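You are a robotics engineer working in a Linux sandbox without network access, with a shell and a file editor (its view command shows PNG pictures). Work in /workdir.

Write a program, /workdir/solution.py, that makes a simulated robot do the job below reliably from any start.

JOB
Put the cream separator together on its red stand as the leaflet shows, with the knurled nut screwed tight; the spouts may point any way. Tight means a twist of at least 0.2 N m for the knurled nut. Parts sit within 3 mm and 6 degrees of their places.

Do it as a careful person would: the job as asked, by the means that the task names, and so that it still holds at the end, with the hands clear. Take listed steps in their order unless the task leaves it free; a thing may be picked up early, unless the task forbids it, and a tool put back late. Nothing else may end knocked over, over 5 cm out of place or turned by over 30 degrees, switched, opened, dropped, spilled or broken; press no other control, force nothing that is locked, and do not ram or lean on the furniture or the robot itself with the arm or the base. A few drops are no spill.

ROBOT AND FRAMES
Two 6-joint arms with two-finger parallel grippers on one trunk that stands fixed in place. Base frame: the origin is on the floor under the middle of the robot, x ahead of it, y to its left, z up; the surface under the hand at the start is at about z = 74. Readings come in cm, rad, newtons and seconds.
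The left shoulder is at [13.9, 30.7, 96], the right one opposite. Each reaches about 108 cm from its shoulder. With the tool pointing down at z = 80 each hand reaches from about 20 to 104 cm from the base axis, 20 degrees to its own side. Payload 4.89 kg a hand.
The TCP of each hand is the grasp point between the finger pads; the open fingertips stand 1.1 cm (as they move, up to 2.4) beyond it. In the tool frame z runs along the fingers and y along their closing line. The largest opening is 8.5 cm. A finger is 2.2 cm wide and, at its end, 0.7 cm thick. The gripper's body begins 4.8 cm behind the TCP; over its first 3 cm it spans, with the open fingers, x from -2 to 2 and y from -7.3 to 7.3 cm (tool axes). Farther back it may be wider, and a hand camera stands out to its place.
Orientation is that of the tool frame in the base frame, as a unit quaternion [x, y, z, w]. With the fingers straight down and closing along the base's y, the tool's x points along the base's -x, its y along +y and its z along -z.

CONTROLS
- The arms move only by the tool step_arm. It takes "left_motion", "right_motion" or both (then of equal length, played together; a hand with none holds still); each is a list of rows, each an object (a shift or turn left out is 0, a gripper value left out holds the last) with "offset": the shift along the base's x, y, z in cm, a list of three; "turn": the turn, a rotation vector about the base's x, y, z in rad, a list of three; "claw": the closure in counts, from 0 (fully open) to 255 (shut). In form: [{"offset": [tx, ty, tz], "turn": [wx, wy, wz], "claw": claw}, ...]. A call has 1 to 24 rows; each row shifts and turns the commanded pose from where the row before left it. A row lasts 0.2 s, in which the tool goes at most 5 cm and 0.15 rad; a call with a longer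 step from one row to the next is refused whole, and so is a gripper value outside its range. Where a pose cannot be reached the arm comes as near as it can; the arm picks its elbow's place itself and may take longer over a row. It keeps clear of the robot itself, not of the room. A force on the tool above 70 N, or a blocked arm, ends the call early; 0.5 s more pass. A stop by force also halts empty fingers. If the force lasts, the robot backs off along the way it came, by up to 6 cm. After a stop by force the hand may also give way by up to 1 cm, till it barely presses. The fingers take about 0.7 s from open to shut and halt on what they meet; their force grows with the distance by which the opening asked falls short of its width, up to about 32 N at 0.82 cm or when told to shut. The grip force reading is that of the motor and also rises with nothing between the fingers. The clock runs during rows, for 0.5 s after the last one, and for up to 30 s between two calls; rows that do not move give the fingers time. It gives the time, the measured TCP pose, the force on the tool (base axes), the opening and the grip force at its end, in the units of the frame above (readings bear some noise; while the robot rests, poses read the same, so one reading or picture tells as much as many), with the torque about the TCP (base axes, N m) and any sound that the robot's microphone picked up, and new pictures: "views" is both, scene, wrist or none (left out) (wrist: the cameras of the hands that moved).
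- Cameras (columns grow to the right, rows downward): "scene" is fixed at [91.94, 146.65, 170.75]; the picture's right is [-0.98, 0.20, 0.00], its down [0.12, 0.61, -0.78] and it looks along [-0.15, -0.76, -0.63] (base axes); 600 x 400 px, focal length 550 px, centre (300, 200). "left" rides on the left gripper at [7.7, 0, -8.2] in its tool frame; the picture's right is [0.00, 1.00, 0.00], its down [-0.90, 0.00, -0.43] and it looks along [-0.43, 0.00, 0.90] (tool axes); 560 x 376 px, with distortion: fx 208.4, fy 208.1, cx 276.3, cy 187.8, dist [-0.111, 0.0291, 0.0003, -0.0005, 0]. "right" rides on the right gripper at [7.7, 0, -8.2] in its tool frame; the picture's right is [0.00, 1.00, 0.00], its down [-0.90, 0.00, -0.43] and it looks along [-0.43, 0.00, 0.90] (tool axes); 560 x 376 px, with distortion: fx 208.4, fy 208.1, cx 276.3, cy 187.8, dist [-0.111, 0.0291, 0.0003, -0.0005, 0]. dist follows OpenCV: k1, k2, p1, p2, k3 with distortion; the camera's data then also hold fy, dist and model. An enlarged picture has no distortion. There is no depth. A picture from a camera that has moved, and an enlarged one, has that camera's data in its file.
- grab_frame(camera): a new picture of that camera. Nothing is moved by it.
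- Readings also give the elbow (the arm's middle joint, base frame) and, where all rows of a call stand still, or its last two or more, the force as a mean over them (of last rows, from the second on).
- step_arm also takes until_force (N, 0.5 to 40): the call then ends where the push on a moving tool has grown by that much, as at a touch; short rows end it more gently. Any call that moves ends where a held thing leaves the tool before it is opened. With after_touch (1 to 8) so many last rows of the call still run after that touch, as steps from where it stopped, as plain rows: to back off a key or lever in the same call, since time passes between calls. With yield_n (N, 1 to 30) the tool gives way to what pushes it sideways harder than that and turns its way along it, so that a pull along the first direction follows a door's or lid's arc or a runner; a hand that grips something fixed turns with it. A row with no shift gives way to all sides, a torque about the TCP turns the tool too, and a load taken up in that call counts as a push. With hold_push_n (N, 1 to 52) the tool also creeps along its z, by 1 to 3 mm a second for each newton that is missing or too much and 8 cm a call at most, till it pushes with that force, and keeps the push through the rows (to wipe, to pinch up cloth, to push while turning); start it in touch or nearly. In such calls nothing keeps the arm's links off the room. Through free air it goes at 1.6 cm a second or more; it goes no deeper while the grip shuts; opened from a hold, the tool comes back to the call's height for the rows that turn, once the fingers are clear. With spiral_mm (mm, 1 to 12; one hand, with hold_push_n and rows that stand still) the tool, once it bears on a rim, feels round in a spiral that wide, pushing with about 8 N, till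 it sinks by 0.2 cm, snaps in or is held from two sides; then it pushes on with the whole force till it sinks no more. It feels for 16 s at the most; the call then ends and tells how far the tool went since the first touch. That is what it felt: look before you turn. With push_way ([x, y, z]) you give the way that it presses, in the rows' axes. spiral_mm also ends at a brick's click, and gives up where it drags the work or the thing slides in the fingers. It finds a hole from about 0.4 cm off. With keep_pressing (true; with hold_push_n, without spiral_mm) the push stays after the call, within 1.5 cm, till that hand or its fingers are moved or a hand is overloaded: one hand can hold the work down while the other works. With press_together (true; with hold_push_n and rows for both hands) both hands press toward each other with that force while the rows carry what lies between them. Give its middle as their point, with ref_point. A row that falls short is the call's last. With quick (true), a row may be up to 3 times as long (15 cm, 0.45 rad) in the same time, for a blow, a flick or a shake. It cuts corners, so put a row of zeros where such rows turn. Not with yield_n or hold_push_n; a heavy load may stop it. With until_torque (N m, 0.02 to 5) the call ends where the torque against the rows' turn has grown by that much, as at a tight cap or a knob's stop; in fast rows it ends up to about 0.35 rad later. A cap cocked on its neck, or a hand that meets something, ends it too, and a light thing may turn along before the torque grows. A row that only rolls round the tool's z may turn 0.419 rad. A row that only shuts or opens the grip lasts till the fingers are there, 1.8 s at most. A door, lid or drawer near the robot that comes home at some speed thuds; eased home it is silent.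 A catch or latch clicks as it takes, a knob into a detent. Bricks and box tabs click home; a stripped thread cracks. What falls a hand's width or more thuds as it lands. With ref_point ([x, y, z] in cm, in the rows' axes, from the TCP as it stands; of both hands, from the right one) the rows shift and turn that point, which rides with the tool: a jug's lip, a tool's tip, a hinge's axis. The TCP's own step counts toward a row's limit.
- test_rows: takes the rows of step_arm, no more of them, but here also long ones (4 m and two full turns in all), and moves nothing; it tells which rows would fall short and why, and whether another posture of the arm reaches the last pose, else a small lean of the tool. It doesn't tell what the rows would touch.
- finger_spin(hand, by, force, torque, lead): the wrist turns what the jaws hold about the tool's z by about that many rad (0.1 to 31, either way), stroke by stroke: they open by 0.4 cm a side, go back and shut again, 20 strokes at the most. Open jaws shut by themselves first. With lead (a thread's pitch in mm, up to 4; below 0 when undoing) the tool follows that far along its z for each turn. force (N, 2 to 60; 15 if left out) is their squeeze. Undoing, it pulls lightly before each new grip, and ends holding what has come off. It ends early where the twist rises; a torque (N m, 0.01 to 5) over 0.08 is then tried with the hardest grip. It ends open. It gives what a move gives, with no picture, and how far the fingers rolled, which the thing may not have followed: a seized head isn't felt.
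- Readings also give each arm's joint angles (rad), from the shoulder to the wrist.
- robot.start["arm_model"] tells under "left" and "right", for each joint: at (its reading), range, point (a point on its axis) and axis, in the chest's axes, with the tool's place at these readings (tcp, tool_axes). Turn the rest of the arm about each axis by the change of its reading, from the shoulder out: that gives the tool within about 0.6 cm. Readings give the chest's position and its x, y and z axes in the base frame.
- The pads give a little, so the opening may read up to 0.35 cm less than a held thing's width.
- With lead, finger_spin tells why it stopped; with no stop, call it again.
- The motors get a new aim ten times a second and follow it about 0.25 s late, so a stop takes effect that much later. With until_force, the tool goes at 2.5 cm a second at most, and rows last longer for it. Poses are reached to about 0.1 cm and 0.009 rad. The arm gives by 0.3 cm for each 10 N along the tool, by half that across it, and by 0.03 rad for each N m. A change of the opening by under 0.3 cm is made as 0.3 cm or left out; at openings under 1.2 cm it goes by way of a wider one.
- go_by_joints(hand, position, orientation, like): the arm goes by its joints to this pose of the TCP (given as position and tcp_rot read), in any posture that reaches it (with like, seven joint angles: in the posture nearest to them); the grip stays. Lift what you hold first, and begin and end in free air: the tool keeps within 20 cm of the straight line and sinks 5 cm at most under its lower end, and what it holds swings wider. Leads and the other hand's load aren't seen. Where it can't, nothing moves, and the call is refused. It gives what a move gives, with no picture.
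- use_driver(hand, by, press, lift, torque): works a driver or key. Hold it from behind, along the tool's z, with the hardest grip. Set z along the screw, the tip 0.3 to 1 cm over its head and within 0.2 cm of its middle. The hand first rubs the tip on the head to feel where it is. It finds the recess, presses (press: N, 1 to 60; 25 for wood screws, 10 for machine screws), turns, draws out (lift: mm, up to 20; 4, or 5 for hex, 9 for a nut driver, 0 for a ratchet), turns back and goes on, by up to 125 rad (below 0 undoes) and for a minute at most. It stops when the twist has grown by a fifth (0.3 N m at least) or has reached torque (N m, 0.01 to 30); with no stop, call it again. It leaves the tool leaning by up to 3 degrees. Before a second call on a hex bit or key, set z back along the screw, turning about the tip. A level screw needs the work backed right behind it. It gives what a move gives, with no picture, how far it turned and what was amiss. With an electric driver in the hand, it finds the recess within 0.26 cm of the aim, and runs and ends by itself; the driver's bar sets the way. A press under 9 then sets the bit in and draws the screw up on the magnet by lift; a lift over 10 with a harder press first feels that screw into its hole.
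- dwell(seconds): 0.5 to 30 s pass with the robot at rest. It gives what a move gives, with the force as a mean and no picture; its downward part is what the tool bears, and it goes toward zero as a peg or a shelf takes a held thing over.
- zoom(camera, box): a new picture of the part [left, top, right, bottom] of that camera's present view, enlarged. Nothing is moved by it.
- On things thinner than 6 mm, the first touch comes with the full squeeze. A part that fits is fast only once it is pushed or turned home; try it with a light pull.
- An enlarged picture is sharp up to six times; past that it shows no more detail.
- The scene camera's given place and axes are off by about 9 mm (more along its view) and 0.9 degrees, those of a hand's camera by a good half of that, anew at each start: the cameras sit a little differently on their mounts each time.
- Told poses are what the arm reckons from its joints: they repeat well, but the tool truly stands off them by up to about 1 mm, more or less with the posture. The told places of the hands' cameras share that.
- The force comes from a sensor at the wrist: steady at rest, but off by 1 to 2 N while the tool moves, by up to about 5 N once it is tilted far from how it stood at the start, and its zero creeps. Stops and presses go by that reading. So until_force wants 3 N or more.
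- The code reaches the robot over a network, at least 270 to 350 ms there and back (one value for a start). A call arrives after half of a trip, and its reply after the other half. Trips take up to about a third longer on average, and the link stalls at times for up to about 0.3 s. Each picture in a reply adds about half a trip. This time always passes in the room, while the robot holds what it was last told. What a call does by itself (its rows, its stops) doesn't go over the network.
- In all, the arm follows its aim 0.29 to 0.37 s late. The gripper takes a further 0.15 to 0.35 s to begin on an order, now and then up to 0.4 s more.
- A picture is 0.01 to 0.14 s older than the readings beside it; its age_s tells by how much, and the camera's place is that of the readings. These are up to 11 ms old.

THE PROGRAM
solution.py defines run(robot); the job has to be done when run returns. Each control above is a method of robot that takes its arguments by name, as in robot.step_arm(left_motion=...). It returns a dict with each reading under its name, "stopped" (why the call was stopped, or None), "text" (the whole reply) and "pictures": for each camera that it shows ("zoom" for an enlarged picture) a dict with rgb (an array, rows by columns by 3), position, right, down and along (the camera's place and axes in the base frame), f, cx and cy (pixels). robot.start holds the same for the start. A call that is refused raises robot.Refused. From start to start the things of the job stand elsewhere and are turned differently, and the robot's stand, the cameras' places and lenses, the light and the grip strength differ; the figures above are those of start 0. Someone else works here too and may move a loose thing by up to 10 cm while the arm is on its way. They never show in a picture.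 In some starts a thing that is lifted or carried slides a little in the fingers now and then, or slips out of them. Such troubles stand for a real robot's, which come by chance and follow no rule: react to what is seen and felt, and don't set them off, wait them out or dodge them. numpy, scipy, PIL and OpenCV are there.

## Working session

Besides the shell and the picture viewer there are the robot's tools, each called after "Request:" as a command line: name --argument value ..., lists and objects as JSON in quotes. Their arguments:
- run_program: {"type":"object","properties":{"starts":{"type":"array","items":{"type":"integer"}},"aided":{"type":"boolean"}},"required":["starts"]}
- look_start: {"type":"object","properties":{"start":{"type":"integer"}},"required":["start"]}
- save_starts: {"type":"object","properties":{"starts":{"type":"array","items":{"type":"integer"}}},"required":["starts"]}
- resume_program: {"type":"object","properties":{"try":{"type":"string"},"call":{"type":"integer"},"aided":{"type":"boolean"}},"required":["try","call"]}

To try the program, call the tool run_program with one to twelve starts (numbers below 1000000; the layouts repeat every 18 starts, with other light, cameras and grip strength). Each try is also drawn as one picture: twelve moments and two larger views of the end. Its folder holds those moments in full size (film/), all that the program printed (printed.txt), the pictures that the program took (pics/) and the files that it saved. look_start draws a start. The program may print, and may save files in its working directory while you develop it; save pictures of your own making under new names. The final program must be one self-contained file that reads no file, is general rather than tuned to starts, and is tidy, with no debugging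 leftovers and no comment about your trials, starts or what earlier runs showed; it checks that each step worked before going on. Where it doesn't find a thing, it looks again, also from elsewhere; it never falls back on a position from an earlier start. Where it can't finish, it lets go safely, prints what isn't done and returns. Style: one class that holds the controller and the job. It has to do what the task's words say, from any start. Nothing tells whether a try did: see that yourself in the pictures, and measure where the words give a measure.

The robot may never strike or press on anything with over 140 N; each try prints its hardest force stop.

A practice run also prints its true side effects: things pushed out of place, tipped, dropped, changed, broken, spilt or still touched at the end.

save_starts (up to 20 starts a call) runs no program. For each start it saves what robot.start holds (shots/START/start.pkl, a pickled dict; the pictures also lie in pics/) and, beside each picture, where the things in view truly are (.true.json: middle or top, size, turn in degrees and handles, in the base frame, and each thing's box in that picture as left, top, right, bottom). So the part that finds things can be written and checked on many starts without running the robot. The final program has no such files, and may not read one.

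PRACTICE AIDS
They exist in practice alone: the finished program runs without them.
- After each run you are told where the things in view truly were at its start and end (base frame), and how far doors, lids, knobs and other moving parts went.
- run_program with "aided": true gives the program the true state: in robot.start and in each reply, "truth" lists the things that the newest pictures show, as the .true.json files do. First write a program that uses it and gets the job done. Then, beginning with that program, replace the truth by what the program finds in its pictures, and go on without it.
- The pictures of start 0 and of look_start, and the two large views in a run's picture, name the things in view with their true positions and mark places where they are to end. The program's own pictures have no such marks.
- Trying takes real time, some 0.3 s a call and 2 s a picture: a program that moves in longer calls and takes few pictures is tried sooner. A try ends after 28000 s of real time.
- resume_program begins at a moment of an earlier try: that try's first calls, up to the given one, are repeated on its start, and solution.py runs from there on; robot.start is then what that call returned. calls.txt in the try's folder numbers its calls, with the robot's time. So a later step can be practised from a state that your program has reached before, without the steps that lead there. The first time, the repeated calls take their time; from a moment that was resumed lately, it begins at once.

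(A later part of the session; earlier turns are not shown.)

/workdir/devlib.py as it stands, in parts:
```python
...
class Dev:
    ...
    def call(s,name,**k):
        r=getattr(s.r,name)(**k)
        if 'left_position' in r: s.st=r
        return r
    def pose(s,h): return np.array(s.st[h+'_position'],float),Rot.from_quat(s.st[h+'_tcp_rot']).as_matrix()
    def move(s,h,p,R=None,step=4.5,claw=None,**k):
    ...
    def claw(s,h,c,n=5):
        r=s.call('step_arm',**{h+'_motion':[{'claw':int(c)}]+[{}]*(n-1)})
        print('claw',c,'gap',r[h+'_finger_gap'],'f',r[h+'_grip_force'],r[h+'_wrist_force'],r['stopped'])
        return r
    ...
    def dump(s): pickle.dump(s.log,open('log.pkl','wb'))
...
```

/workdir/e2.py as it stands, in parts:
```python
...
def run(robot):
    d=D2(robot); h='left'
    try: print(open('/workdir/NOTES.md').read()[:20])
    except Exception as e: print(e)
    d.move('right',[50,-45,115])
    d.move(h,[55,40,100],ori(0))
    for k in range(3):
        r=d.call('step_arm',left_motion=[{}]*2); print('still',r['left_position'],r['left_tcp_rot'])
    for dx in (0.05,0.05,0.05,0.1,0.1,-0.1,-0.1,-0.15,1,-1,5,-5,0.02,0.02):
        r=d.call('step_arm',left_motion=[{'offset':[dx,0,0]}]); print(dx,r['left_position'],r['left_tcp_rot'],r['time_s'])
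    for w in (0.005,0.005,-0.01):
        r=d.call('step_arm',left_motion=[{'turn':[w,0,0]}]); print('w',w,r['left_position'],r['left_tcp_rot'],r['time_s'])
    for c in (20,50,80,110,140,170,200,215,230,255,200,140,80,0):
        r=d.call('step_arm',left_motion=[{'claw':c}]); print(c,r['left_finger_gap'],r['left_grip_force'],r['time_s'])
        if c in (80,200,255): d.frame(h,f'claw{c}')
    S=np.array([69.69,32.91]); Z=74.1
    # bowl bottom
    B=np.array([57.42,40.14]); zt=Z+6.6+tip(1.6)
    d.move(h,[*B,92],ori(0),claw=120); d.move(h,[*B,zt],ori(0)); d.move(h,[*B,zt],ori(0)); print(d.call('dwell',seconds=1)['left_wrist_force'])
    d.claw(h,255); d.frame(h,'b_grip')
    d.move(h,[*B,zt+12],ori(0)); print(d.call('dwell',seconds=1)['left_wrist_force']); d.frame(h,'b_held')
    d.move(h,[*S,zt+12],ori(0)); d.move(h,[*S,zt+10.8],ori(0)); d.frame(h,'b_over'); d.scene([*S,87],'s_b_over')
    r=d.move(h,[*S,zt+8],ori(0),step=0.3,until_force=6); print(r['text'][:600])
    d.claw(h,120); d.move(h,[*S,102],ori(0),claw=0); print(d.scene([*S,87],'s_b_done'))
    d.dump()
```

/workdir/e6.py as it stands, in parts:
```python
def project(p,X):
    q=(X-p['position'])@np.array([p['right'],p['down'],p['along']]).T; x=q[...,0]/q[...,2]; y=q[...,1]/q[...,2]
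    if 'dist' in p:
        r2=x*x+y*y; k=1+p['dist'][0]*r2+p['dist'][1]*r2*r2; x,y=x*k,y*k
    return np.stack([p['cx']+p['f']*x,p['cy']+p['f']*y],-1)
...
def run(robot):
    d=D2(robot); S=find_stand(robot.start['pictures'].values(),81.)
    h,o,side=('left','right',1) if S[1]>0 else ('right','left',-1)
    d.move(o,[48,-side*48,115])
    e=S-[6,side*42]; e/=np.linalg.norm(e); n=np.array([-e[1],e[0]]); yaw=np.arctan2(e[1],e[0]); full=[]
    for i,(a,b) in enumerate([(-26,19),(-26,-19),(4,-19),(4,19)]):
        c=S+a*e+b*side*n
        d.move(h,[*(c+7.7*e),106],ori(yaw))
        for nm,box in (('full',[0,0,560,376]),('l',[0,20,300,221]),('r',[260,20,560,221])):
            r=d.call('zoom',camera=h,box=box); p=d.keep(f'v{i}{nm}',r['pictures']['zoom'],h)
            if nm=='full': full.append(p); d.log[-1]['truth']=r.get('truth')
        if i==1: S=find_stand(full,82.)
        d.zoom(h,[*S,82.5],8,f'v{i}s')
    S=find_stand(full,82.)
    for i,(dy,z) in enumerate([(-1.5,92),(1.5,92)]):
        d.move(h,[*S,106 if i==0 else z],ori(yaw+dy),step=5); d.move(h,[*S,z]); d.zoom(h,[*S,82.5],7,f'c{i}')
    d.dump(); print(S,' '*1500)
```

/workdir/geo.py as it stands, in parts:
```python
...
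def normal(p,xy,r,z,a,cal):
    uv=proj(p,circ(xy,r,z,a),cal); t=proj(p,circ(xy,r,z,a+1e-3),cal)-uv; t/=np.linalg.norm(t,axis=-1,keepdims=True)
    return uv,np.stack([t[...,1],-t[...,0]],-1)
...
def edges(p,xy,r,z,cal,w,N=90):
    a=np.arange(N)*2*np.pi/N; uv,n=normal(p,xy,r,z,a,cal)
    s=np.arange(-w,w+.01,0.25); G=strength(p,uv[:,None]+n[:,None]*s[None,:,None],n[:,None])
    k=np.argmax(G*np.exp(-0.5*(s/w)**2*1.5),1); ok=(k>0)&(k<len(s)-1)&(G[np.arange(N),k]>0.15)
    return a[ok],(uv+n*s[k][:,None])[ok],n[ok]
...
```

View /workdir/tmp/a.png

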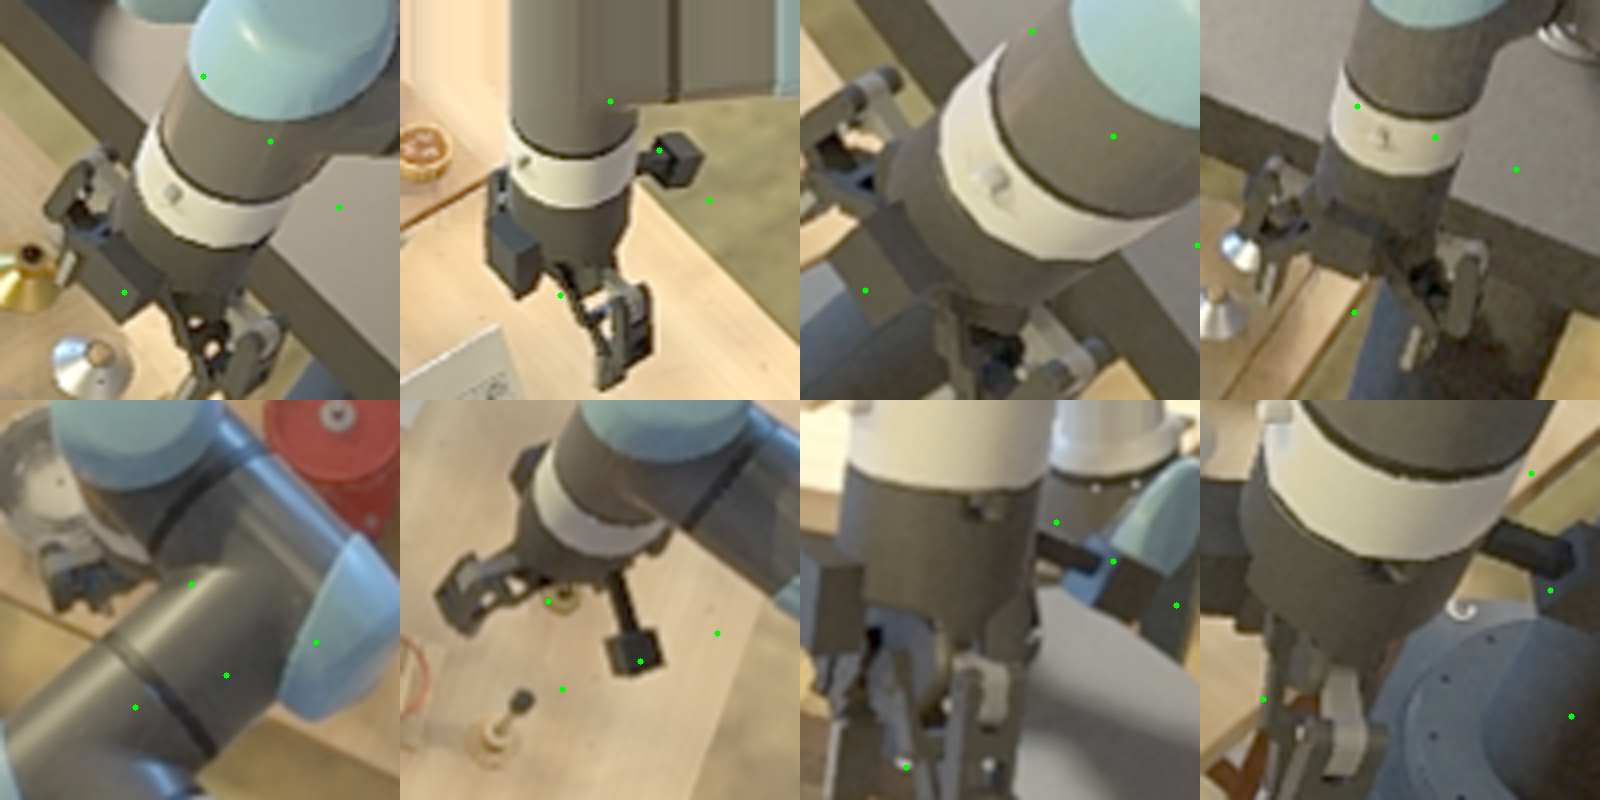

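```bash
cd /workdir
mkdir -p src && cat > src/a_head.py <<'E'
"""Puts the cream separator together on its red stand, in the leaflet's order.

Every part is a body of revolution, so it is found and measured by the circles that it shows
to the hand camera. Lengths are in cm. A frame is a 4 x 4 matrix; a part's frame lies in the
middle of its foot. A tool pose is (x, y, z, yaw, lean about x, lean about y), with the yaw
unwrapped so that the last wrist joint stays within its range between two poses.
"""
import itertools
from types import SimpleNamespace

import cv2
import numpy as np
from scipy.optimize import least_squares
from scipy.spatial.transform import Rotation
from scipy.special import jv

# outline: the section (radius, height); rims: the circles that show as edges;
# rest, seat: the foot's height over the table while waiting and when fitted;
# onto: the part that guides it in; holder: (radius, height) of what it waits on;
# grip: radius of the pinched wall (0: across the middle), lowest and highest point of the
# pads' contact, width held, opening before; pipe: (height, length) of a spout's pipe.
PARTS = {
    'stand': dict(
        outline=[(0, 0), (3.5, 0), (5.6, 7.6), (5.6, 8.1), (5.13, 8.82), (4.69, 8.82), (4.69, 7.85),
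                 (1.2, 7.85), (1.2, 8.5), (.48, 8.5), (.48, 10.1), (.3, 10.24), (0, 10.24)],
        rims=[(5.13, 8.82), (4.69, 8.82), (1.2, 8.5)], rest=0),
    'bowl bottom': dict(
        outline=[(0, 0), (3.9, 0), (3.9, .45), (3.25, .45), (3.1, 1.1), (1.15, 1.1), (1.15, 3), (.8, 3),
                 (.8, 7.95), (.75, 9.3), (0, 9.3)],
        rims=[(3.9, .45), (3.1, 1.1), (.75, 9.3), (.47, 9.3)],
        rest=0, seat=8.5, onto='stand', grip=(0, 6.2, 9.3, 1.6, 4.5)),
    'rubber ring': dict(
        outline=[(3.35, 0), (3.8, 0), (3.8, .3), (3.35, .3)], rims=[(3.8, .3), (3.35, .3)],
        rest=2, seat=8.95, onto='bowl bottom', holder=(6, 2), grip=(3.575, -.4, .3, .4, 1.8)),
    'skimming disc': dict(
        outline=[(0, 0), (2.9, 0), (2.9, .25), (1.15, 2.05), (0, 2.05)],
        rims=[(2.9, .25), (1.15, 2.05), (.85, 2.05)],
        rest=2.45, seat=9.9, onto='bowl bottom', holder=(1, 5.2), grip=(0, -.6, 1, 5.76, 7.2)),
    'necked disc': dict(
        outline=[(0, 0), (2.9, 0), (2.9, .25), (1.15, 2.05), (1.15, 3.6), (0, 3.6)],
        rims=[(2.9, .25), (1.15, 3.6), (.85, 3.6)],
        rest=2.45, seat=12.4, onto='bowl bottom', holder=(1, 5.2), grip=(0, 2.25, 3.6, 2.3, 4.5)),
    'bowl hood': dict(
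        outline=[(0, 0), (3.6, 0), (3.6, 3.7), (1.6, 5.73), (1.6, 7.1), (1.5, 7.2), (0, 7.2)],
        rims=[(3.6, 3.7), (3.6, 0), (1.5, 7.2), (.85, 7.2)],
        rest=0, seat=9.25, onto='bowl bottom', grip=(0, 5.9, 7.2, 3.17, 5.2)),
    'knurled nut': dict(
        outline=[(0, 0), (1.5, 0), (1.5, 1.1), (1.42, 1.2), (0, 1.2)],
        rims=[(1.42, 1.2), (.82, 1.2), (1.5, 0)],
        rest=0, seat=16.45, onto='bowl bottom', grip=(0, .25, 1.2, 2.95, 5)),
    'skim milk spout': dict(
        outline=[(5.2, 0), (5.55, 0), (5.55, 6.6), (5.45, 6.75), (5.15, 7.08), (4.9, 7.08), (5.1, 4.2),
                 (3.25, 6.06), (3.05, 6.06), (5.2, 3.6)],
        rims=[(5.12, 7.08), (3.25, 6.06), (3.05, 6.06), (5.55, 0)],
        rest=0, seat=8.1, onto='stand', grip=(5.25, 5.75, 7.08, .75, 1.9), pipe=(4.6, 11.6)),
    'cream spout': dict(
        outline=[(5.2, 0), (5.55, 0), (5.55, 2.8), (5.15, 3.24), (4.9, 3.24), (5.1, 1), (1.97, 1.98),
                 (1.97, 1.7), (5.2, .5)],
        rims=[(5.15, 3.24), (1.97, 1.98), (5.55, 0)],
        rest=0, seat=14.4, onto='skim milk spout', grip=(5.3, 1.75, 3.24, .77, 2.2), pipe=(1.2, 10.6)),
    'float chamber': dict(
        outline=[(5.2, 0), (5.6, 0), (5.6, 4), (5.2, 4.65), (4.95, 4.65), (5.1, 1.47), (3.3, 1.47),
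                 (3.3, 2.4), (3.1, 2.4), (3.1, 1.47), (0, 1.47), (0, 1.2), (5.2, 1.2)],
        rims=[(5.2, 4.65), (3.22, 2.4), (.27, 1.47), (5.6, 0)],
        rest=0, seat=16.85, onto='cream spout', grip=(5.3, 2.85, 4.65, .72, 2.2)),
    'float': dict(
        outline=[(0, 0), (2.8, 0), (2.8, 1.1), (2.73, 1.2), (.65, 1.2), (.65, 2.7), (.55, 2.8), (0, 2.8)],
        rims=[(2.73, 1.2), (2.8, 0), (.55, 2.8)],
        rest=0, seat=18.3, onto='float chamber', grip=(0, 1.45, 2.8, 1.3, 3.2)),
    'milk tank': dict(
        outline=[(0, 0), (5.5, 0), (8.3, 4), (9.15, 7.95), (8.85, 7.95), (8, 4), (5.3, .95), (1.12, .95),
                 (1.12, 2.9), (0, 2.9)],
        rims=[(9.1, 7.95), (1.12, 2.9), (.72, 2.9)],
        rest=0, seat=19.9, onto='float chamber', grip=(8.6, 5.45, 7.95, .53, 2.4), flare=.17),
    'tap plug': dict(
        outline=[(0, 0), (.6, 0), (.6, 1.2), (.4, 1.5), (.4, 7.8), (.9, 7.8), (.9, 9.2), (.57, 9.5), (0, 9.5)],
        rims=[(.9, 9.2), (.9, 7.8)],
        rest=.8, seat=20.3, onto='milk tank', holder=(2.2, 2.9), grip=(0, 7.7, 9.5, 1.8, 4)),
}
ORDER = (['bowl bottom', 'rubber ring'] + 5 * ['skimming disc'] +
         ['necked disc', 'bowl hood', 'knurled nut', 'skim milk spout', 'cream spout',
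          'float chamber', 'float', 'milk tank', 'tap plug'])
LEAFLET = (21.25, 12.5, 27.3)  # half its width, how far back and how high its top edge is
TABLE = 74.0                   # first guess of the table's height
DOWN = np.diag([-1., 1., -1.])
UP = np.array([0., 0., 1.])


def spin(vector):
    """Rotation matrices of rotation vectors."""
    vector = np.asarray(vector, float)
    return Rotation.from_rotvec(vector.reshape(-1, 3)).as_matrix().reshape(vector.shape + (3,))


def frame(origin, axes=np.eye(3)):
    origin, axes = np.asarray(origin, float), np.asarray(axes, float)
    result = np.zeros(np.broadcast_shapes(origin.shape[:-1], axes.shape[:-2]) + (4, 4))
    result[..., :3, :3], result[..., :3, 3], result[..., 3, 3] = axes, origin, 1
    return result


def carry(frames, points):
    """Points given in these frames, as seen from outside."""
    return points @ np.swapaxes(frames[..., :3, :3], -1, -2) + frames[..., None, :3, 3]


def norm(vectors):
    return np.sqrt(np.square(vectors).sum(-1))


def unit(vectors):
    return vectors / (norm(vectors)[..., None] + 1e-9)


def circle(radius, height, angles):
    return np.stack(np.broadcast_arrays(radius * np.cos(angles), radius * np.sin(angles), height), -1)


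def swing(axis):
    """Rotation vectors of the shortest turns from straight up to these axes."""
    return unit(np.cross(UP, axis)) * np.arccos(np.clip(axis[..., 2:], -1, 1))


def fingertip(gap):
    """How far the fingertips stand beyond the TCP at this opening."""
    return 5.715 * np.sqrt(1 - (gap / 11.43 - .1028) ** 2) - 3.283


def extent(kind):
    """A part's radius and height."""
    return np.max(PARTS[kind]['outline'], 0)


class Assembler:
    """Holds the controller and the job."""

    def __init__(self, robot):
        self.robot = robot
        self.state = robot.start
        self.random = np.random.default_rng(0)
        self.hand, self.helper = 'left', 'right'
        self.table = TABLE
        self.mount_error = np.zeros(6)
        self.leaflet = None
        self.stack = []
        self.waiting = []
        self.holders = []
        self.held = None
        self.sections = {kind: self.section(kind) for kind in PARTS}
E
cat > src/b_vision.py <<'E'

    # ------------------------------------------------------------------ pictures

    def tool(self, hand=None):
        hand = hand or self.hand
        return frame(self.state[hand + '_position'],
                     Rotation.from_quat(self.state[hand + '_tcp_rot']).as_matrix())

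    def gap(self, hand=None):
        return self.state[(hand or self.hand) + '_finger_gap']

    def view_of(self, picture, camera):
        """A picture with its camera's data and the boxes of the fingers that hide part of it."""
        boxes = []
        if camera != 'scene':
            half = self.gap(camera) / 2
            tip = fingertip(2 * half)
            for side in (1, -1):
                for x, inner, outer, back, end in ((1.25, half - .12, half + 1, 4, -.15),
                                                   (1.55, half - .12, half + 2.2, 7, 2.9),
                                                   (2.1, 0, half + 4, 11, 4.9)):
                    boxes.append((self.tool(camera), (-x, side * inner, tip - back), (x, side * outer, tip - end)))
        axes = np.array([picture['right'], picture['down'], picture['along']]).T
        return SimpleNamespace(rgb=picture['rgb'], place=frame(picture['position'], axes), camera=camera,
                               focal=np.array([picture['f'], picture.get('fy', picture['f'])]),
                               centre=np.array([picture['cx'], picture['cy']]),
                               dist=picture.get('dist', (0, 0)), boxes=boxes, fields={})

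    def eye(self, view):
        """The frame of a view's camera, corrected for how the working hand's camera truly sits."""
        if view.camera != self.hand:
            return view.place
        return view.place @ frame(self.mount_error[:3], spin(self.mount_error[3:]))

    def project(self, view, points):
        eye = self.eye(view)
        local = (points - eye[:3, 3]) @ eye[:3, :3]
        flat = local[..., :2] / np.maximum(local[..., 2:], .01)
        square = np.minimum(np.square(flat).sum(-1, keepdims=True), 9)
        return view.centre + view.focal * flat * (1 + view.dist[0] * square + view.dist[1] * square ** 2)

    def zoom(self, box):
        reply = self.robot.zoom(camera=self.hand, box=[int(round(edge)) for edge in box])
        return self.view_of(reply['pictures']['zoom'], self.hand)

    def wide_view(self):
        return self.view_of(self.robot.grab_frame(camera=self.hand)['pictures'][self.hand], self.hand)

    def close_view(self, kind, pose, margin=1.):
        """An enlarged picture of the place where a part is thought to be."""
        lens = self.view_of(self.robot.start['pictures'][self.hand], self.hand)
        start = frame(self.robot.start[self.hand + '_position'],
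                      Rotation.from_quat(self.robot.start[self.hand + '_tcp_rot']).as_matrix())
        lens.place = self.tool() @ np.linalg.inv(start) @ lens.place
        angles = np.arange(12) * np.pi / 6
        points = np.vstack([circle(r + margin, z, angles) for r, z in PARTS[kind]['outline']])
        size = np.array(lens.rgb.shape[1::-1])
        pixels = np.clip(self.project(lens, carry(pose, points)), 0, size)
        half = size * max(np.max(np.ptp(pixels, axis=0) / size), 1 / 6) / 2
        middle = np.clip((pixels.min(0) + pixels.max(0)) / 2, half, size - half)
        return self.zoom([*(middle - half), *(middle + half)])

    @staticmethod
    def edge_field(rgb, blur):
        """Per pixel, the gradient's doubled direction and its energy, scaled so that faint edges have 1."""
        image = cv2.GaussianBlur(np.sqrt(rgb.astype(np.float32) + 8), (0, 0), blur)
        dx, dy = (cv2.Sobel(image, -1, *order) * (.6 * blur) for order in ((1, 0), (0, 1)))
        xx, yy, xy = (cv2.transform(product, np.ones((1, 3))) for product in (dx * dx, dy * dy, dx * dy))
        return np.dstack([xx - yy, 2 * xy, xx + yy])

    def edges_at(self, view, pixels, normals, blur):
        """How well edges at these pixels agree with these normals (-1 to 1), and how strong they are."""
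        if blur not in view.fields:
            view.fields[blur] = self.edge_field(view.rgb, blur)
        spots = np.clip(pixels, -9, 9999).astype(np.float32)
        values = cv2.remap(view.fields[blur], spots, None, cv2.INTER_LINEAR)
        x, y = normals[..., 0], normals[..., 1]
        across = values[..., 0] * (x * x - y * y) + values[..., 1] * 2 * x * y
        return across / (values[..., 2] + 1), across + values[..., 2]

    @staticmethod
    def section(kind):
        """A part's section as a mask of 50 pixels per cm, a little shrunk."""
        mask = np.zeros((600, 600), np.uint8)
        cv2.fillPoly(mask, [np.int32(np.round(np.array(PARTS[kind]['outline']) * 50))], 1)
        return cv2.erode(mask, np.ones((5, 5), np.uint8)) > 0

    def in_sight(self, view, points, bodies=()):
        """Which points lie in the picture, hidden by neither fingers, leaflet nor these (kind, frame)."""
        pixels = self.project(view, points)
        seen = ((pixels > 3) & (pixels < np.array(view.rgb.shape[1::-1]) - 4)).all(-1)
        eye = self.eye(view)[None, :3, 3]
        boxes = list(view.boxes)
        if self.leaflet is not None:
            sheet = self.leaflet @ frame([0, 0, 0], spin([-np.arctan2(*LEAFLET[1:]), 0, 0]))
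            boxes.append((sheet, (-LEAFLET[0], 0, 0), (LEAFLET[0], 1, np.hypot(*LEAFLET[1:]))))
        for place, *corners in boxes:
            back = np.linalg.inv(place)
            origin = carry(back, eye)
            reach = (np.array(corners)[:, None] - origin) / (carry(back, points) - origin + 1e-9)
            enter, leave = reach.min(0).max(-1), reach.max(0).min(-1)
            seen &= (enter > leave) | (enter > 1) | (leave < 0)
        for kind, place in bodies:
            back = np.linalg.inv(place)
            local, origin = carry(back, points)[:, None], carry(back, eye)[0]
            levels = np.arange(.05, extent(kind)[1], .1)
            share = (levels - local[..., 2]) / (origin[2] - local[..., 2])
            radii = norm(local[..., :2] + share[..., None] * (origin[:2] - local[..., :2]))
            solid = self.sections[kind][np.int32(levels * 50), np.int32(np.minimum(radii * 50, 599))]
            seen &= ~(solid & (share > 0)).any(1)
        return seen

    def normals(self, view, points, tangents):
        along = unit(self.project(view, points + .01 * tangents) - self.project(view, points))
        return along[..., ::-1] * (1, -1)

    def contour(self, kind, pose, view, others=()):
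        """The points of a part's rims and side lines that a view sees (in its frame), and their normals."""
        points, tangents = [], []
        for radius, height in PARTS[kind]['rims']:
            angles = np.linspace(0, 2 * np.pi, int(40 * np.sqrt(radius)), endpoint=False)
            points.append(circle(radius, height, angles))
            tangents.append(circle(1, 0, angles + np.pi / 2))
        x, y, _ = carry(np.linalg.inv(pose), self.eye(view)[None, :3, 3])[0]
        outline = PARTS[kind]['outline']
        for (radius, low), (next_radius, high) in zip(outline, outline[1:]):
            if radius == next_radius < .8 * np.hypot(x, y) and high - low > 1:
                for side in (1, -1):
                    angle = np.arctan2(y, x) + side * np.arccos(radius / np.hypot(x, y))
                    points.append(circle(radius, np.arange(low + .2, high - .1, .3), angle))
                    tangents.append(np.tile(UP, (len(points[-1]), 1)))
        points, tangents = np.vstack(points), np.vstack(tangents)
        seen = self.in_sight(view, carry(pose, points), [(kind, pose), *others])
        return points[seen], self.normals(view, carry(pose, points[seen]), tangents[seen] @ pose[:3, :3].T)

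    def match(self, kind, pose, view, width, others=()):
        """Contour points, the edge pixels found within this many pixels of them, and their normals."""
        points, normals = self.contour(kind, pose, view, others)
        if len(points) == 0:
            return points, normals, normals
        steps = np.arange(-width, width + .01, .25)
        line = self.project(view, carry(pose, points))[:, None] + normals[:, None] * steps[:, None]
        agreement, strength = self.edges_at(view, line, normals[:, None], 1.)
        peak = np.zeros(strength.shape, bool)
        peak[:, 1:-1] = (strength[:, 1:-1] >= strength[:, :-2]) & (strength[:, 1:-1] > strength[:, 2:])
        worth = peak * (agreement > .3) * np.abs(strength) ** .25 * np.exp(-(steps / width) ** 2)
        found = worth.max(1) > 0
        return points[found], line[np.arange(len(line)), worth.argmax(1)][found], normals[found]

    def misfit(self, pose, views, matches):
        """Distances in pixels between contour and edges, softened for outliers and weighed as 25 readings."""
        misses = np.concatenate([((self.project(view, carry(pose, points)) - pixels) * normals).sum(-1)
                                 for view, (points, pixels, normals) in zip(views, matches)]) / .6
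        return np.sign(misses) * np.sqrt(np.log1p(misses ** 2) * 25 * len(views) / max(len(misses), 50))

    def fit(self, kind, pose, views, spread, axes=None, others=(), tries=2500):
        """The frame that lays a part's contour on the edges in these views, and how well (0 to 1).

        spread gives the likely shifts and turns from pose, along and about the given axes.
        """
        spread = np.array(spread) + 1e-4
        axes = frame(pose[:3, 3] + UP * extent(kind)[1] / 2) if axes is None else axes
        inner = np.linalg.inv(axes) @ pose

        def moved(change):
            change = change * spread
            return axes @ frame(change[..., :3], spin(change[..., 3:])) @ inner

        def scores(poses, blur, thin):
            total, count = np.zeros(len(poses)), 0
            for view in views:
                points, normals = (array[::thin] for array in self.contour(kind, poses[0], view, others))
                if len(points):
                    total += self.edges_at(view, self.project(view, carry(poses, points)), normals, blur)[0].sum(1)
                    count += len(points)
            return total / max(count, 60 / thin)

        best = np.zeros((1, 6))
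        for scale, blur, count in ((1, 3., tries), (.3, 2., tries // 2), (.1, 1., tries // 3)):
            noise = self.random.normal(size=(count, 6)) * self.random.choice([.4, 1, 1.6], (count, 1))
            changes = np.vstack([best, best[self.random.integers(len(best), size=count)] + scale * noise])
            worth = scores(moved(changes), blur, 2) - .015 * norm(changes)
            best = changes[np.argsort(-worth)[:10]]
        change = best[0]
        for width in (4, 2.5, 2):
            matches = [self.match(kind, moved(change), view, width, others) for view in views]
            change = least_squares(lambda x: np.r_[self.misfit(moved(x), views, matches), x], change,
                                   max_nfev=12).x
        return moved(change), scores(moved(change[None]), 1., 1)[0]

    # ------------------------------------------------------------------ finding things

    def from_above(self, view, middle, step, cells):
        """A view redrawn on a level square round a point, rows along y, and where it is valid."""
        def grid(count):
            line = (np.arange(count) + .5 - count / 2) * step * cells / count
            return middle + np.stack(np.broadcast_arrays(line[None], line[:, None], 0), -1)
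        coarse = grid(cells // 4)
        pixels = np.clip(self.project(view, coarse), -99, 9999).astype(np.float32)
        image = cv2.remap(view.rgb, cv2.resize(pixels, (cells, cells)), None, cv2.INTER_CUBIC)
        valid = np.uint8(self.in_sight(view, coarse.reshape(-1, 3)).reshape(coarse.shape[:2]))
        valid = cv2.erode(valid, np.ones((3, 3), np.uint8), borderValue=0)
        return image, cv2.resize(np.float32(valid), (cells, cells))

    def spot_stand(self, views):
        """Where the views show a red disc of the stand's size and height, and how clearly."""
        middle, step, cells = np.array([70, 0, self.table + 7.5]), .5, 320
        distance = np.hypot(*np.mgrid[-22:23, -22:23]) * step
        disc, ring = distance < 5.6, (distance > 8) & (distance < 11)
        total = 0
        for view in views:
            image, valid = self.from_above(view, middle, step, cells)
            red, green, blue = np.moveaxis(np.float32(image), -1, 0)
            mask = valid * ((red + 4 > 2.1 * (green + 4)) & (red > 1.5 * blue) & (red > 40))
            total = total + cv2.filter2D(mask, -1, disc / disc.sum() - .5 * ring / ring.sum())
        cell = np.array(np.unravel_index(total.argmax(), total.shape))[::-1]
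        return np.r_[middle[:2] + (cell + .5 - cells / 2) * step, self.table], total.max()

    def calibrate(self, views):
        """Fits the hand camera's seat and the stand's place together to several views of the stand."""
        stand = self.stack[0]
        poses = [self.fit('stand', stand.pose, [view], (1, 1, .5, 0, 0, 0)) for view in views]
        good = [(view, pose) for view, (pose, quality) in zip(views, poses) if quality > .4]
        if len(good) < 3:
            return False
        views, poses = zip(*good)
        guess = np.r_[np.zeros(6), stand.pose[:2, 3], TABLE]
        spread = np.r_[.4, .4, .4, .01, .01, .01, 9, 9, .05]
        change = np.zeros(9)

        def apply(x):
            values = guess + x * spread
            self.mount_error, stand.pose, self.table = values[:6], frame(values[6:]), values[8]

        def residuals(x):
            apply(x)
            return np.r_[self.misfit(stand.pose, views, matches), x]

        matches = [self.match('stand', pose, view, 3) for view, pose in good]
        centres = [self.project(view, carry(pose, circle(5, 8.8, np.arange(4) * np.pi / 2))) for view, pose in good]

        def rough(x):
            apply(x)
            marks = carry(stand.pose, circle(5, 8.8, np.arange(4) * np.pi / 2))
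            return np.r_[np.ravel([self.project(view, marks) - pixels for view, pixels in zip(views, centres)]), x]

        change = least_squares(rough, change, loss='soft_l1').x
        for width in (4, 2.5, 2):
            apply(change)
            matches = [self.match('stand', stand.pose, view, width) for view in views]
            change = least_squares(residuals, change, max_nfev=20).x
        apply(change)
        return self.fit('stand', stand.pose, views, np.zeros(6), tries=9)[1] > .4

    def find_leaflet(self, views):
        """Finds the leaflet by its four edges. Its frame lies in the middle of its lower edge, y backward."""
        half, back, high = LEAFLET
        corners = np.array([(-half, 0, 0), (half, 0, 0), (half, back, high), (-half, back, high), (-half, 0, 0)])
        shares = (np.arange(14)[:, None, None] + .5) / 14
        points = (corners[:-1] + shares * np.diff(corners, axis=0)).reshape(-1, 3)
        tangents = np.tile(unit(np.diff(corners, axis=0)), (14, 1))

        def frames(guesses):
            turned = frame(self.stack[0].pose[:3, 3], spin(guesses[:, :1] * UP))
            return turned @ frame(np.c_[guesses[:, 1:], np.zeros(len(guesses))])

        guesses = np.array(list(itertools.product(np.arange(0, 2 * np.pi, .07), np.arange(-12, 13, 3.),
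                                                  np.arange(8, 21, 1.5))))
        for blur, scale, keep in ((3., 1, 60), (2., .5, 30), (2., .25, 10), (1., .12, 5), (1., 0, 1)):
            places = frames(guesses)
            spots, ways = carry(places, points), tangents @ np.swapaxes(places[:, :3, :3], 1, 2)
            worth = sum(self.edges_at(view, self.project(view, spots), self.normals(view, spots, ways),
                                      blur)[0].mean(1) for view in views)
            best = np.repeat(guesses[np.argsort(-worth)[:keep]], 1500 // keep, 0)
            guesses = best + scale * self.random.normal(size=best.shape) * (.04, 2, 1)
        self.leaflet = frames(guesses[:1])[0]
        return worth.max()

    def candidates(self, views, wanted):
        """Likely (score, kind, foot) for each wanted (kind, rest height), by voting for circles."""
        step, cells = .16, 800
        middle = np.r_[self.stack[0].pose[:2, 3], self.table + 3]
        waves = np.fft.fftfreq(cells)[None] + 1j * np.fft.fftfreq(cells)[:, None]
        rings = np.int32(np.abs(waves[:, :cells // 2 + 1]) * 4000 + .5)
        votes = {want: np.zeros((cells, cells), np.float32) for want in wanted}
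        weights = {want: np.full((cells, cells), .6, np.float32) for want in wanted}
        for view in views:
            image, valid = self.from_above(view, middle, step, cells)
            field = self.edge_field(image, 1.)
            field = field[..., :2] / (field[..., 2:] + 1) * valid[..., None]
            twist = np.exp(2j * np.angle(waves[:, :cells // 2 + 1]))
            spectrum = np.fft.rfft2(field[..., 0]) * twist.real + np.fft.rfft2(field[..., 1]) * twist.imag
            eye = self.eye(view)[:3, 3] - middle
            nadir = eye[:2] / step + cells / 2 - .5
            for kind, rest in wanted:
                rims = [rim for rim in PARTS[kind]['rims'] if rim[1] > 0]
                for radius, height in rims:
                    scale = eye[2] / (eye[2] - (rest + height - 3))
                    size = radius * scale / step
                    kernel = -jv(2, np.arange(3000) / 4000 * 2 * np.pi * size)
                    vote = np.float32(np.fft.irfft2(spectrum * kernel[rings]))
                    cover = cv2.blur(valid, (int(2 * size) | 1,) * 2)
                    share = np.sqrt(radius) / np.sqrt([r for r, _ in rims]).sum()
                    shift = np.c_[np.eye(2) / scale, nadir * (1 - 1 / scale)]
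                    votes[kind, rest] += share * cv2.warpAffine(vote, shift, (cells, cells))
                    weights[kind, rest] += share * cv2.warpAffine(cover, shift, (cells, cells))
        found = []
        for kind, rest in wanted:
            worth = np.float32(votes[kind, rest] / weights[kind, rest])
            for _ in range(ORDER.count(kind) + 4):
                _, score, _, cell = cv2.minMaxLoc(worth)
                cv2.circle(worth, cell, 12, 0, -1)
                place = middle[:2] + (np.array(cell) + .5 - cells / 2) * step
                found.append((score, kind, np.r_[place, self.table + rest]))
        return sorted(found, key=lambda entry: -entry[0])
E
cat > vt.py <<'E'
import sys,pickle,json,time,importlib,numpy as np,cv2
from types import SimpleNamespace as NS
src=''.join(open('/workdir/src/'+f).read() for f in sorted(__import__('os').listdir('/workdir/src')) if f.endswith('.py'))
open('/workdir/sep.py','w').write(src)
import sep; from sep import *
def load(run): return {e['name']:e for e in pickle.load(open(f'/workdir/runs/{run}/log.pkl','rb'))}
def make(s):
    st=pickle.load(open(f'/workdir/shots/{s%18}/start.pkl','rb')); A=Assembler(NS(start=st))
    if s%18 in(3,4,7): A.hand,A.helper='right','left'
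    return A
def truth(s):
    T={}
    for c in('left','right','scene'):
        for t in json.load(open(f'/workdir/shots/{s%18}/pics/000_{c}.true.json'))['things']:
            p=np.array([*t['centre'][:2],t['foot_top_z'][0]]); a=np.radians(t['yaw'])
            if 'spout' in t['name']: p[:2]-=(t['size'][0]-11.15)/2*np.array([np.cos(a),np.sin(a)])
            T[t['name'],tuple(t['centre'])]=(t['name'],p,a)
    return list(T.values())
def V(A,e): A.state=e['st']; return A.view_of(e['pic'],e['hand'])
def overlay(A,v,bodies,sc=1.5):
    im=cv2.resize(v.rgb[:,:,::-1].copy(),None,fx=sc,fy=sc,interpolation=cv2.INTER_CUBIC)
    for i,(k,P) in enumerate(bodies):
        pts,_=A.contour(k,P,v,bodies[:i]+bodies[i+1:])
        for u in A.project(v,carry(P,pts)): cv2.circle(im,tuple(np.round((u+.5)*sc-.5).astype(int).tolist()),1,(0,255,0),-1)
    return im
def sheet(ims,cols,name='/workdir/tmp/a.png'):
    h=max(i.shape[0] for i in ims); w=max(i.shape[1] for i in ims); out=np.zeros((h*-(-len(ims)//cols),w*cols,3),np.uint8)
    for n,i in enumerate(ims): out[n//cols*h:n//cols*h+i.shape[0],n%cols*w:n%cols*w+i.shape[1]]=i
    cv2.imwrite(name,out)
np.set_printoptions(precision=2,suppress=True,linewidth=170)
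E
cat > t6.py <<'E'
from vt import *
ims=[]
for s in (0,2,3,7,13,15):
    A=make(s); L=load(f'009_start{s}'); t0=time.time()
    sv=[A.view_of(p,c) for c,p in A.robot.start['pictures'].items()]
    S,q=A.spot_stand(sv); full=[V(A,L[f'v{i}full']) for i in range(4)]
    S2,q2=A.spot_stand(full); A.stack=[NS(kind='stand',pose=frame(S2))]; t1=time.time()
    cv=[V(A,L[k]) for k in ('v0s','v1s','v2s','v3s','c0','c1') if k in L]
    ok=A.calibrate(cv); t2=time.time()
    ql=A.find_leaflet(full); t3=time.time()
    print(s,S,round(q,2),S2,round(q2,2),ok,A.stack[0].pose[:3,3],A.mount_error*[1,1,1,57,57,57],'leaf',round(ql,2),A.leaflet[:2,3],np.degrees(np.arctan2(*A.leaflet[1::-1,0])).round(1),np.diff([t0,t1,t2,t3]))
    print('   ',[round(A.fit('stand',A.stack[0].pose,[v],np.zeros(6),tries=9)[1],2) for v in cv])
    pickle.dump((A.stack,A.mount_error,A.table,A.leaflet),open(f'tmp/s{s}.pkl','wb'))
    h,b,z=LEAFLET; C=carry(A.leaflet,np.array([(-h,0,0),(h,0,0),(h,b,z),(-h,b,z)]))
    for v in (full[1],sv[[v.camera for v in sv].index('scene')]):
        im=v.rgb[:,:,::-1].copy(); cv2.polylines(im,[np.int32(A.project(v,C))],True,(0,255,0),1); ims.append(cv2.resize(im,None,fx=.75,fy=.75,interpolation=cv2.INTER_AREA))
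sheet(ims,4)
E
python3 t6.py
```

```text
0 [69.75 32.75 74.  ] 1.66 [69.75 32.75 74.  ] 1.79 True [69.68 32.93 73.99] [-0.12 -0.08 -0.46  0.1   0.56 -0.34] leaf 1.44 [83.72 24.5 ] -135.3 [0.11 0.84 0.73]
    [np.float64(0.89), np.float64(0.85), np.float64(0.92), np.float64(0.89), np.float64(0.9), np.float64(0.9)]
2 [66.75 32.75 74.  ] 1.1 [69.75 32.75 74.  ] 1.74 True [69.62 32.96 74.01] [-0.04 -0.36  0.63 -0.23 -0.05  0.06] leaf 1.37 [81.33 23.03] -134.9 [0.09 0.72 0.71]
    [np.float64(0.84), np.float64(0.8), np.float64(0.92), np.float64(0.9), np.float64(0.9), np.float64(0.9)]
3 [ 74.25 -23.75  74.  ] 0.94 [ 72.25 -27.25  74.  ] 2.07 True [ 72.52 -26.21  74.  ] [ 0.41 -0.24  0.09 -0.11  0.22 -0.38] leaf 1.23 [ 70.97 -42.38] 179.0 [0.09 0.74 0.67]
    [np.float64(0.86), np.float64(0.76), np.float64(0.92), np.float64(0.89), np.float64(0.88), np.float64(0.88)]
7 [ 72.75 -27.25  74.  ] 1.76 [ 72.75 -26.25  74.  ] 1.77 True [ 72.57 -26.02  74.  ] [ 0.52  0.26 -0.12  0.71 -0.15 -0.17] leaf 1.44 [ 73.91 -41.76] 178.8 [0.09 0.78 0.73]
    [np.float64(0.85), np.float64(0.73), np.float64(0.89), np.float64(0.87), np.float64(0.89), np.float64(0.87)]
13 [68.25 33.25 74.  ] 1.73 [69.75 32.75 74.  ] 1.76 True [69.72 32.99 74.  ] [ 0.16 -0.71  0.12 -0.78  0.1   0.1 ] leaf 1.24 [81.4  22.66] -135.2 [0.08 0.68 0.69]
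    [np.float64(0.82), np.float64(0.75), np.float64(0.93), np.float64(0.9), np.float64(0.89), np.float64(0.9)]
15 [67.25 33.75 74.  ] 1.32 [69.75 33.75 74.  ] 1.76 True [69.62 32.97 74.  ] [-0.52 -0.13  0.25  0.19 -0.4  -0.12] leaf 1.48 [82.79 22.45] -134.0 [0.09 0.95 0.83]
    [np.float64(0.64), np.float64(0.72), np.float64(0.91), np.float64(0.88), np.float64(0.88), np.float64(0.89)]
```

View /workdir/tmp/a.png

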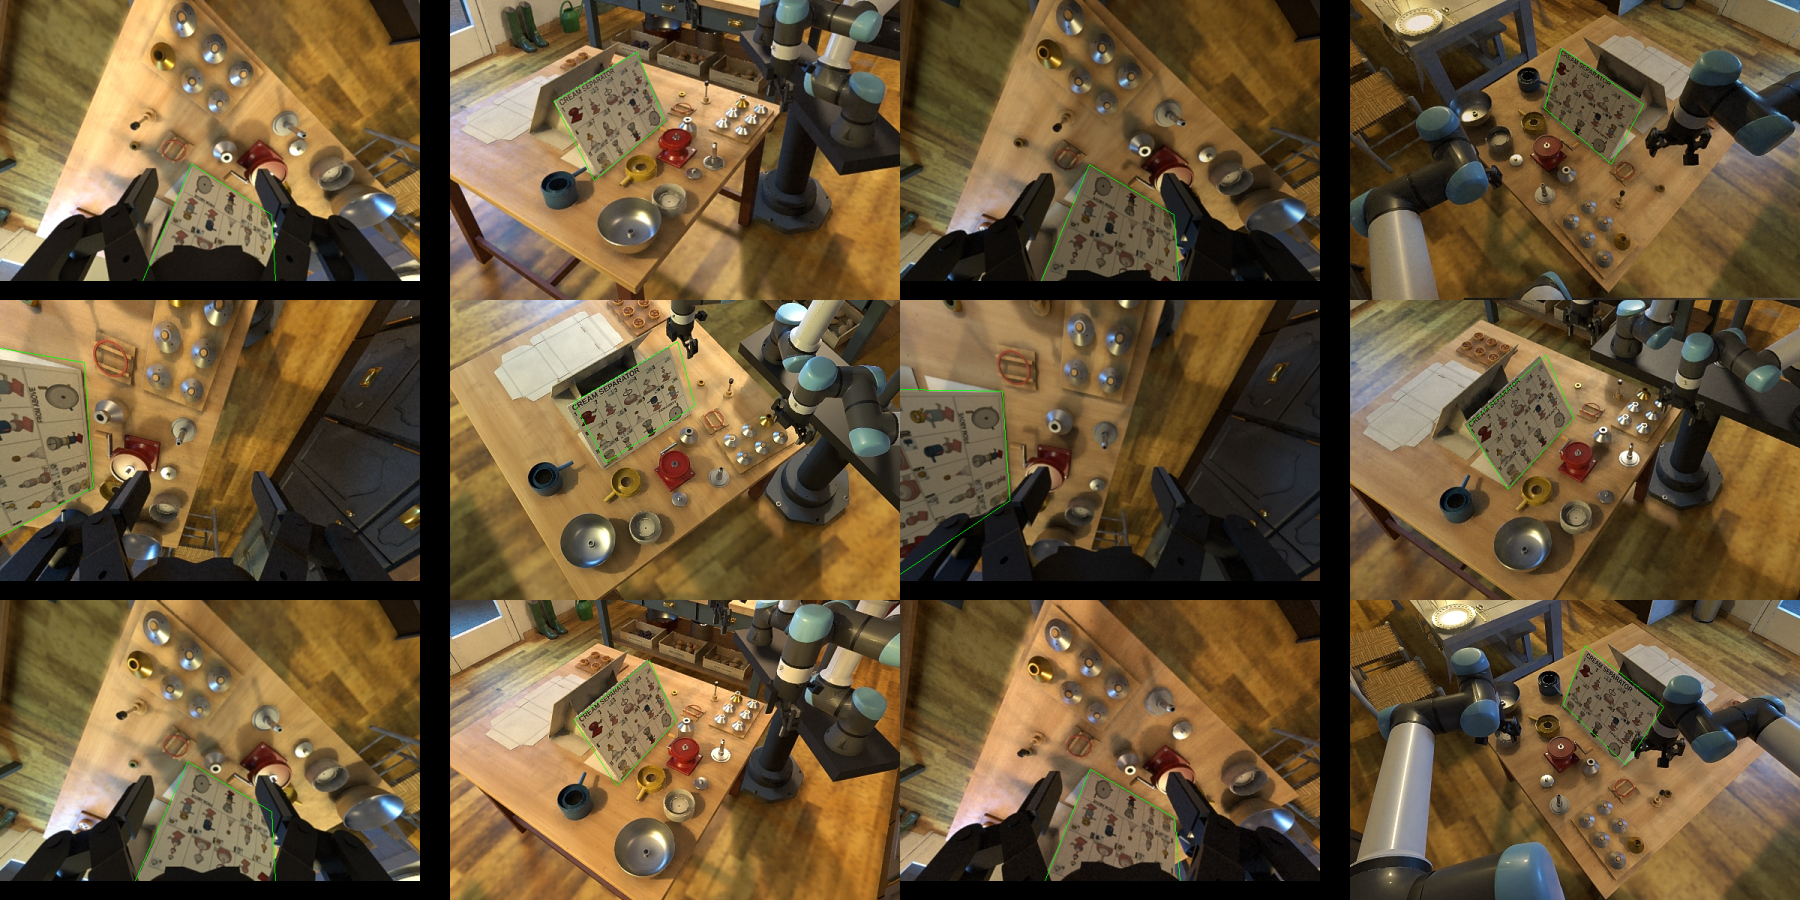

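```bash
cd /workdir && cat > t7.py <<'E'
from vt import *
for s in (0,2,3,7,13,15):
    A=make(s); L=load(f'009_start{s}'); A.stack,A.mount_error,A.table,A.leaflet=pickle.load(open(f'tmp/s{s}.pkl','rb'))
    T=truth(s); t0=time.time()
    views=[V(A,L[f'v{i}{k}']) for i in range(4) for k in sys.argv[1].split(',')]
    C=A.candidates(views,[(k,PARTS[k]['rest']) for k in dict.fromkeys(ORDER)])
    print(s,round(time.time()-t0,1))
    out=[]
    for k in dict.fromkeys(ORDER):
        tr=[];fa=[]
        for sc,kk,p in C:
            if kk!=k: continue
            d,n=min((norm(p[:2]-t[1][:2]),t[0]) for t in T if t[0]!=k)
            e=min([norm(p[:2]-t[1][:2]) for t in T if t[0]==k]+[9])
            if e<.7: tr.append(sc)
            else: fa.append((sc,n.split()[-1] if d<3 else ''))
        out.append(f"{k.split()[-1] if 'spout' not in k and 'necked' not in k else k.split()[0]} {min(tr+[9]) if len(tr)==ORDER.count(k) else -1:.2f}/{fa[0][0]:.2f}{fa[0][1][:4]}")
    print('  ',' | '.join(out))
E
python3 t7.py full; python3 t7.py l,r
```

```text
0 2.7
   bottom 0.51/0.35 | ring 0.56/0.62 | disc 0.41/0.46disc | necked 0.53/0.44 | hood 0.66/0.29disc | nut 0.69/0.44disc | skim 0.42/0.37 | cream 0.71/0.45cham | chamber 0.60/0.40 | float 0.50/0.52 | tank 0.45/0.21disc | plug -1.00/0.49disc
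2 2.7
   bottom 0.44/0.39 | ring 0.56/0.56 | disc 0.35/0.41 | necked 0.51/0.41disc | hood 0.65/0.27disc | nut 0.69/0.48disc | skim 0.44/0.36 | cream 0.72/0.41cham | chamber 0.61/0.39 | float 0.59/0.51 | tank 0.48/0.22 | plug 0.41/0.51disc
3 2.8
   bottom 0.58/0.31spou | ring 0.57/0.40 | disc 0.38/0.30 | necked -1.00/0.39disc | hood 0.62/0.25spou | nut -1.00/0.37 | skim 0.54/0.37 | cream 0.72/0.36cham | chamber 0.54/0.31spou | float 0.44/0.35cham | tank 0.39/0.26 | plug -1.00/0.39
7 2.1
   bottom 0.52/0.36floa | ring 0.58/0.40cham | disc -1.00/0.29 | necked -1.00/0.36disc | hood 0.67/0.23ring | nut 0.31/0.33disc | skim 0.50/0.37 | cream 0.66/0.35cham | chamber 0.56/0.30spou | float 0.56/0.42cham | tank 0.29/0.22hood | plug -1.00/0.44
13 1.9
   bottom 0.57/0.36 | ring 0.60/0.58 | disc 0.36/0.43 | necked 0.48/0.45disc | hood 0.61/0.30disc | nut 0.70/0.48disc | skim 0.52/0.39 | cream 0.73/0.44cham | chamber 0.65/0.39 | float 0.57/0.50 | tank 0.48/0.23 | plug -1.00/0.50disc
15 2.0
   bottom 0.45/0.40 | ring 0.62/0.58 | disc 0.41/0.42 | necked 0.52/0.43disc | hood 0.61/0.30disc | nut 0.55/0.51disc | skim 0.47/0.34 | cream 0.72/0.42cham | chamber 0.59/0.40 | float 0.44/0.48 | tank 0.53/0.23disc | plug 0.43/0.45disc
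0 4.4
   bottom 0.55/0.38floa | ring 0.65/0.50 | disc 0.38/0.46disc | necked 0.53/0.44disc | hood 0.69/0.31cham | nut 0.72/0.46disc | skim -1.00/0.39 | cream 0.69/0.49cham | chamber 0.65/0.35spou | float 0.54/0.46 | tank 0.49/0.26disc | plug -1.00/0.53disc
2 4.7
   bottom 0.47/0.39floa | ring 0.56/0.50cham | disc -1.00/0.43disc | necked 0.51/0.41disc | hood 0.65/0.32cham | nut 0.70/0.48disc | skim -1.00/0.34cham | cream 0.69/0.48cham | chamber 0.66/0.37spou | float 0.58/0.54cham | tank 0.47/0.24disc | plug -1.00/0.55disc
3 4.2
   bottom 0.56/0.35disc | ring 0.61/0.44disc | disc 0.36/0.30 | necked -1.00/0.36disc | hood 0.60/0.23disc | nut -1.00/0.40disc | skim -1.00/0.40 | cream 0.71/0.39cham | chamber 0.48/0.34spou | float 0.46/0.43disc | tank -1.00/0.22 | plug -1.00/0.48
7 4.4
   bottom 0.54/0.37cham | ring 0.61/0.41disc | disc -1.00/0.31 | necked -1.00/0.42disc | hood 0.63/0.24 | nut -1.00/0.34disc | skim -1.00/0.34 | cream 0.69/0.37cham | chamber 0.53/0.33spou | float 0.52/0.42cham | tank -1.00/0.25disc | plug -1.00/0.52
13 4.7
   bottom 0.51/0.41floa | ring 0.66/0.50cham | disc 0.37/0.40disc | necked 0.48/0.46disc | hood 0.64/0.32cham | nut 0.63/0.47disc | skim -1.00/0.36 | cream 0.69/0.49cham | chamber 0.68/0.34spou | float 0.61/0.52cham | tank 0.50/0.26disc | plug -1.00/0.54disc
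15 5.3
   bottom 0.47/0.39floa | ring 0.68/0.50 | disc 0.45/0.40disc | necked 0.51/0.42disc | hood 0.63/0.30disc | nut 0.58/0.50disc | skim -1.00/0.33 | cream 0.68/0.49cham | chamber 0.63/0.33spou | float 0.56/0.43 | tank 0.48/0.24disc | plug -1.00/0.45disc
```

```bash
cd /workdir && ls src && python3 - <<'E'
from vt import *
ims=[]
for s in (0,2,3,7,13,15):
    A=make(s); L=load(f'009_start{s}'); A.stack,A.mount_error,A.table,A.leaflet=pickle.load(open(f'tmp/s{s}.pkl','rb'))
    T=truth(s); P=[t[1] for t in T if t[0]=='tap plug'][0]
    for k in ('v0full','v1full','v1l','v1r'):
        v=V(A,L[k]); u=A.project(v,P+[0,0,5])
        if 0<u[0]<560 and 0<u[1]<376:
            im=cv2.resize(cv2.getRectSubPix(v.rgb[:,:,::-1].copy(),(100,100),tuple(map(float,u))),None,fx=3,fy=3,interpolation=cv2.INTER_CUBIC)
            pts,_=A.contour('tap plug',frame(P),v)
            for a in (A.project(v,carry(frame(P),pts))-u)*3+149.5: cv2.circle(im,(int(round(a[0])),int(round(a[1]))),0,(0,255,0),-1)
            ims.append(im)
A=make(0); L=load('004_start0'); A.stack,A.mount_error,A.table,A.leaflet=pickle.load(open(f'tmp/s0.pkl','rb'))
P=[t[1] for t in truth(0) if t[0]=='tap plug'][0]
for k in('plug_0','plug_1'):
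    v=V(A,L[k]); im=overlay(A,v,[('tap plug',frame(P))],1); im=(255*(im/255.)**.7).astype(np.uint8); ims.append(im[60:360,130:430])
sheet(ims,5)
E
```

```text
a_head.py
b_vision.py
```

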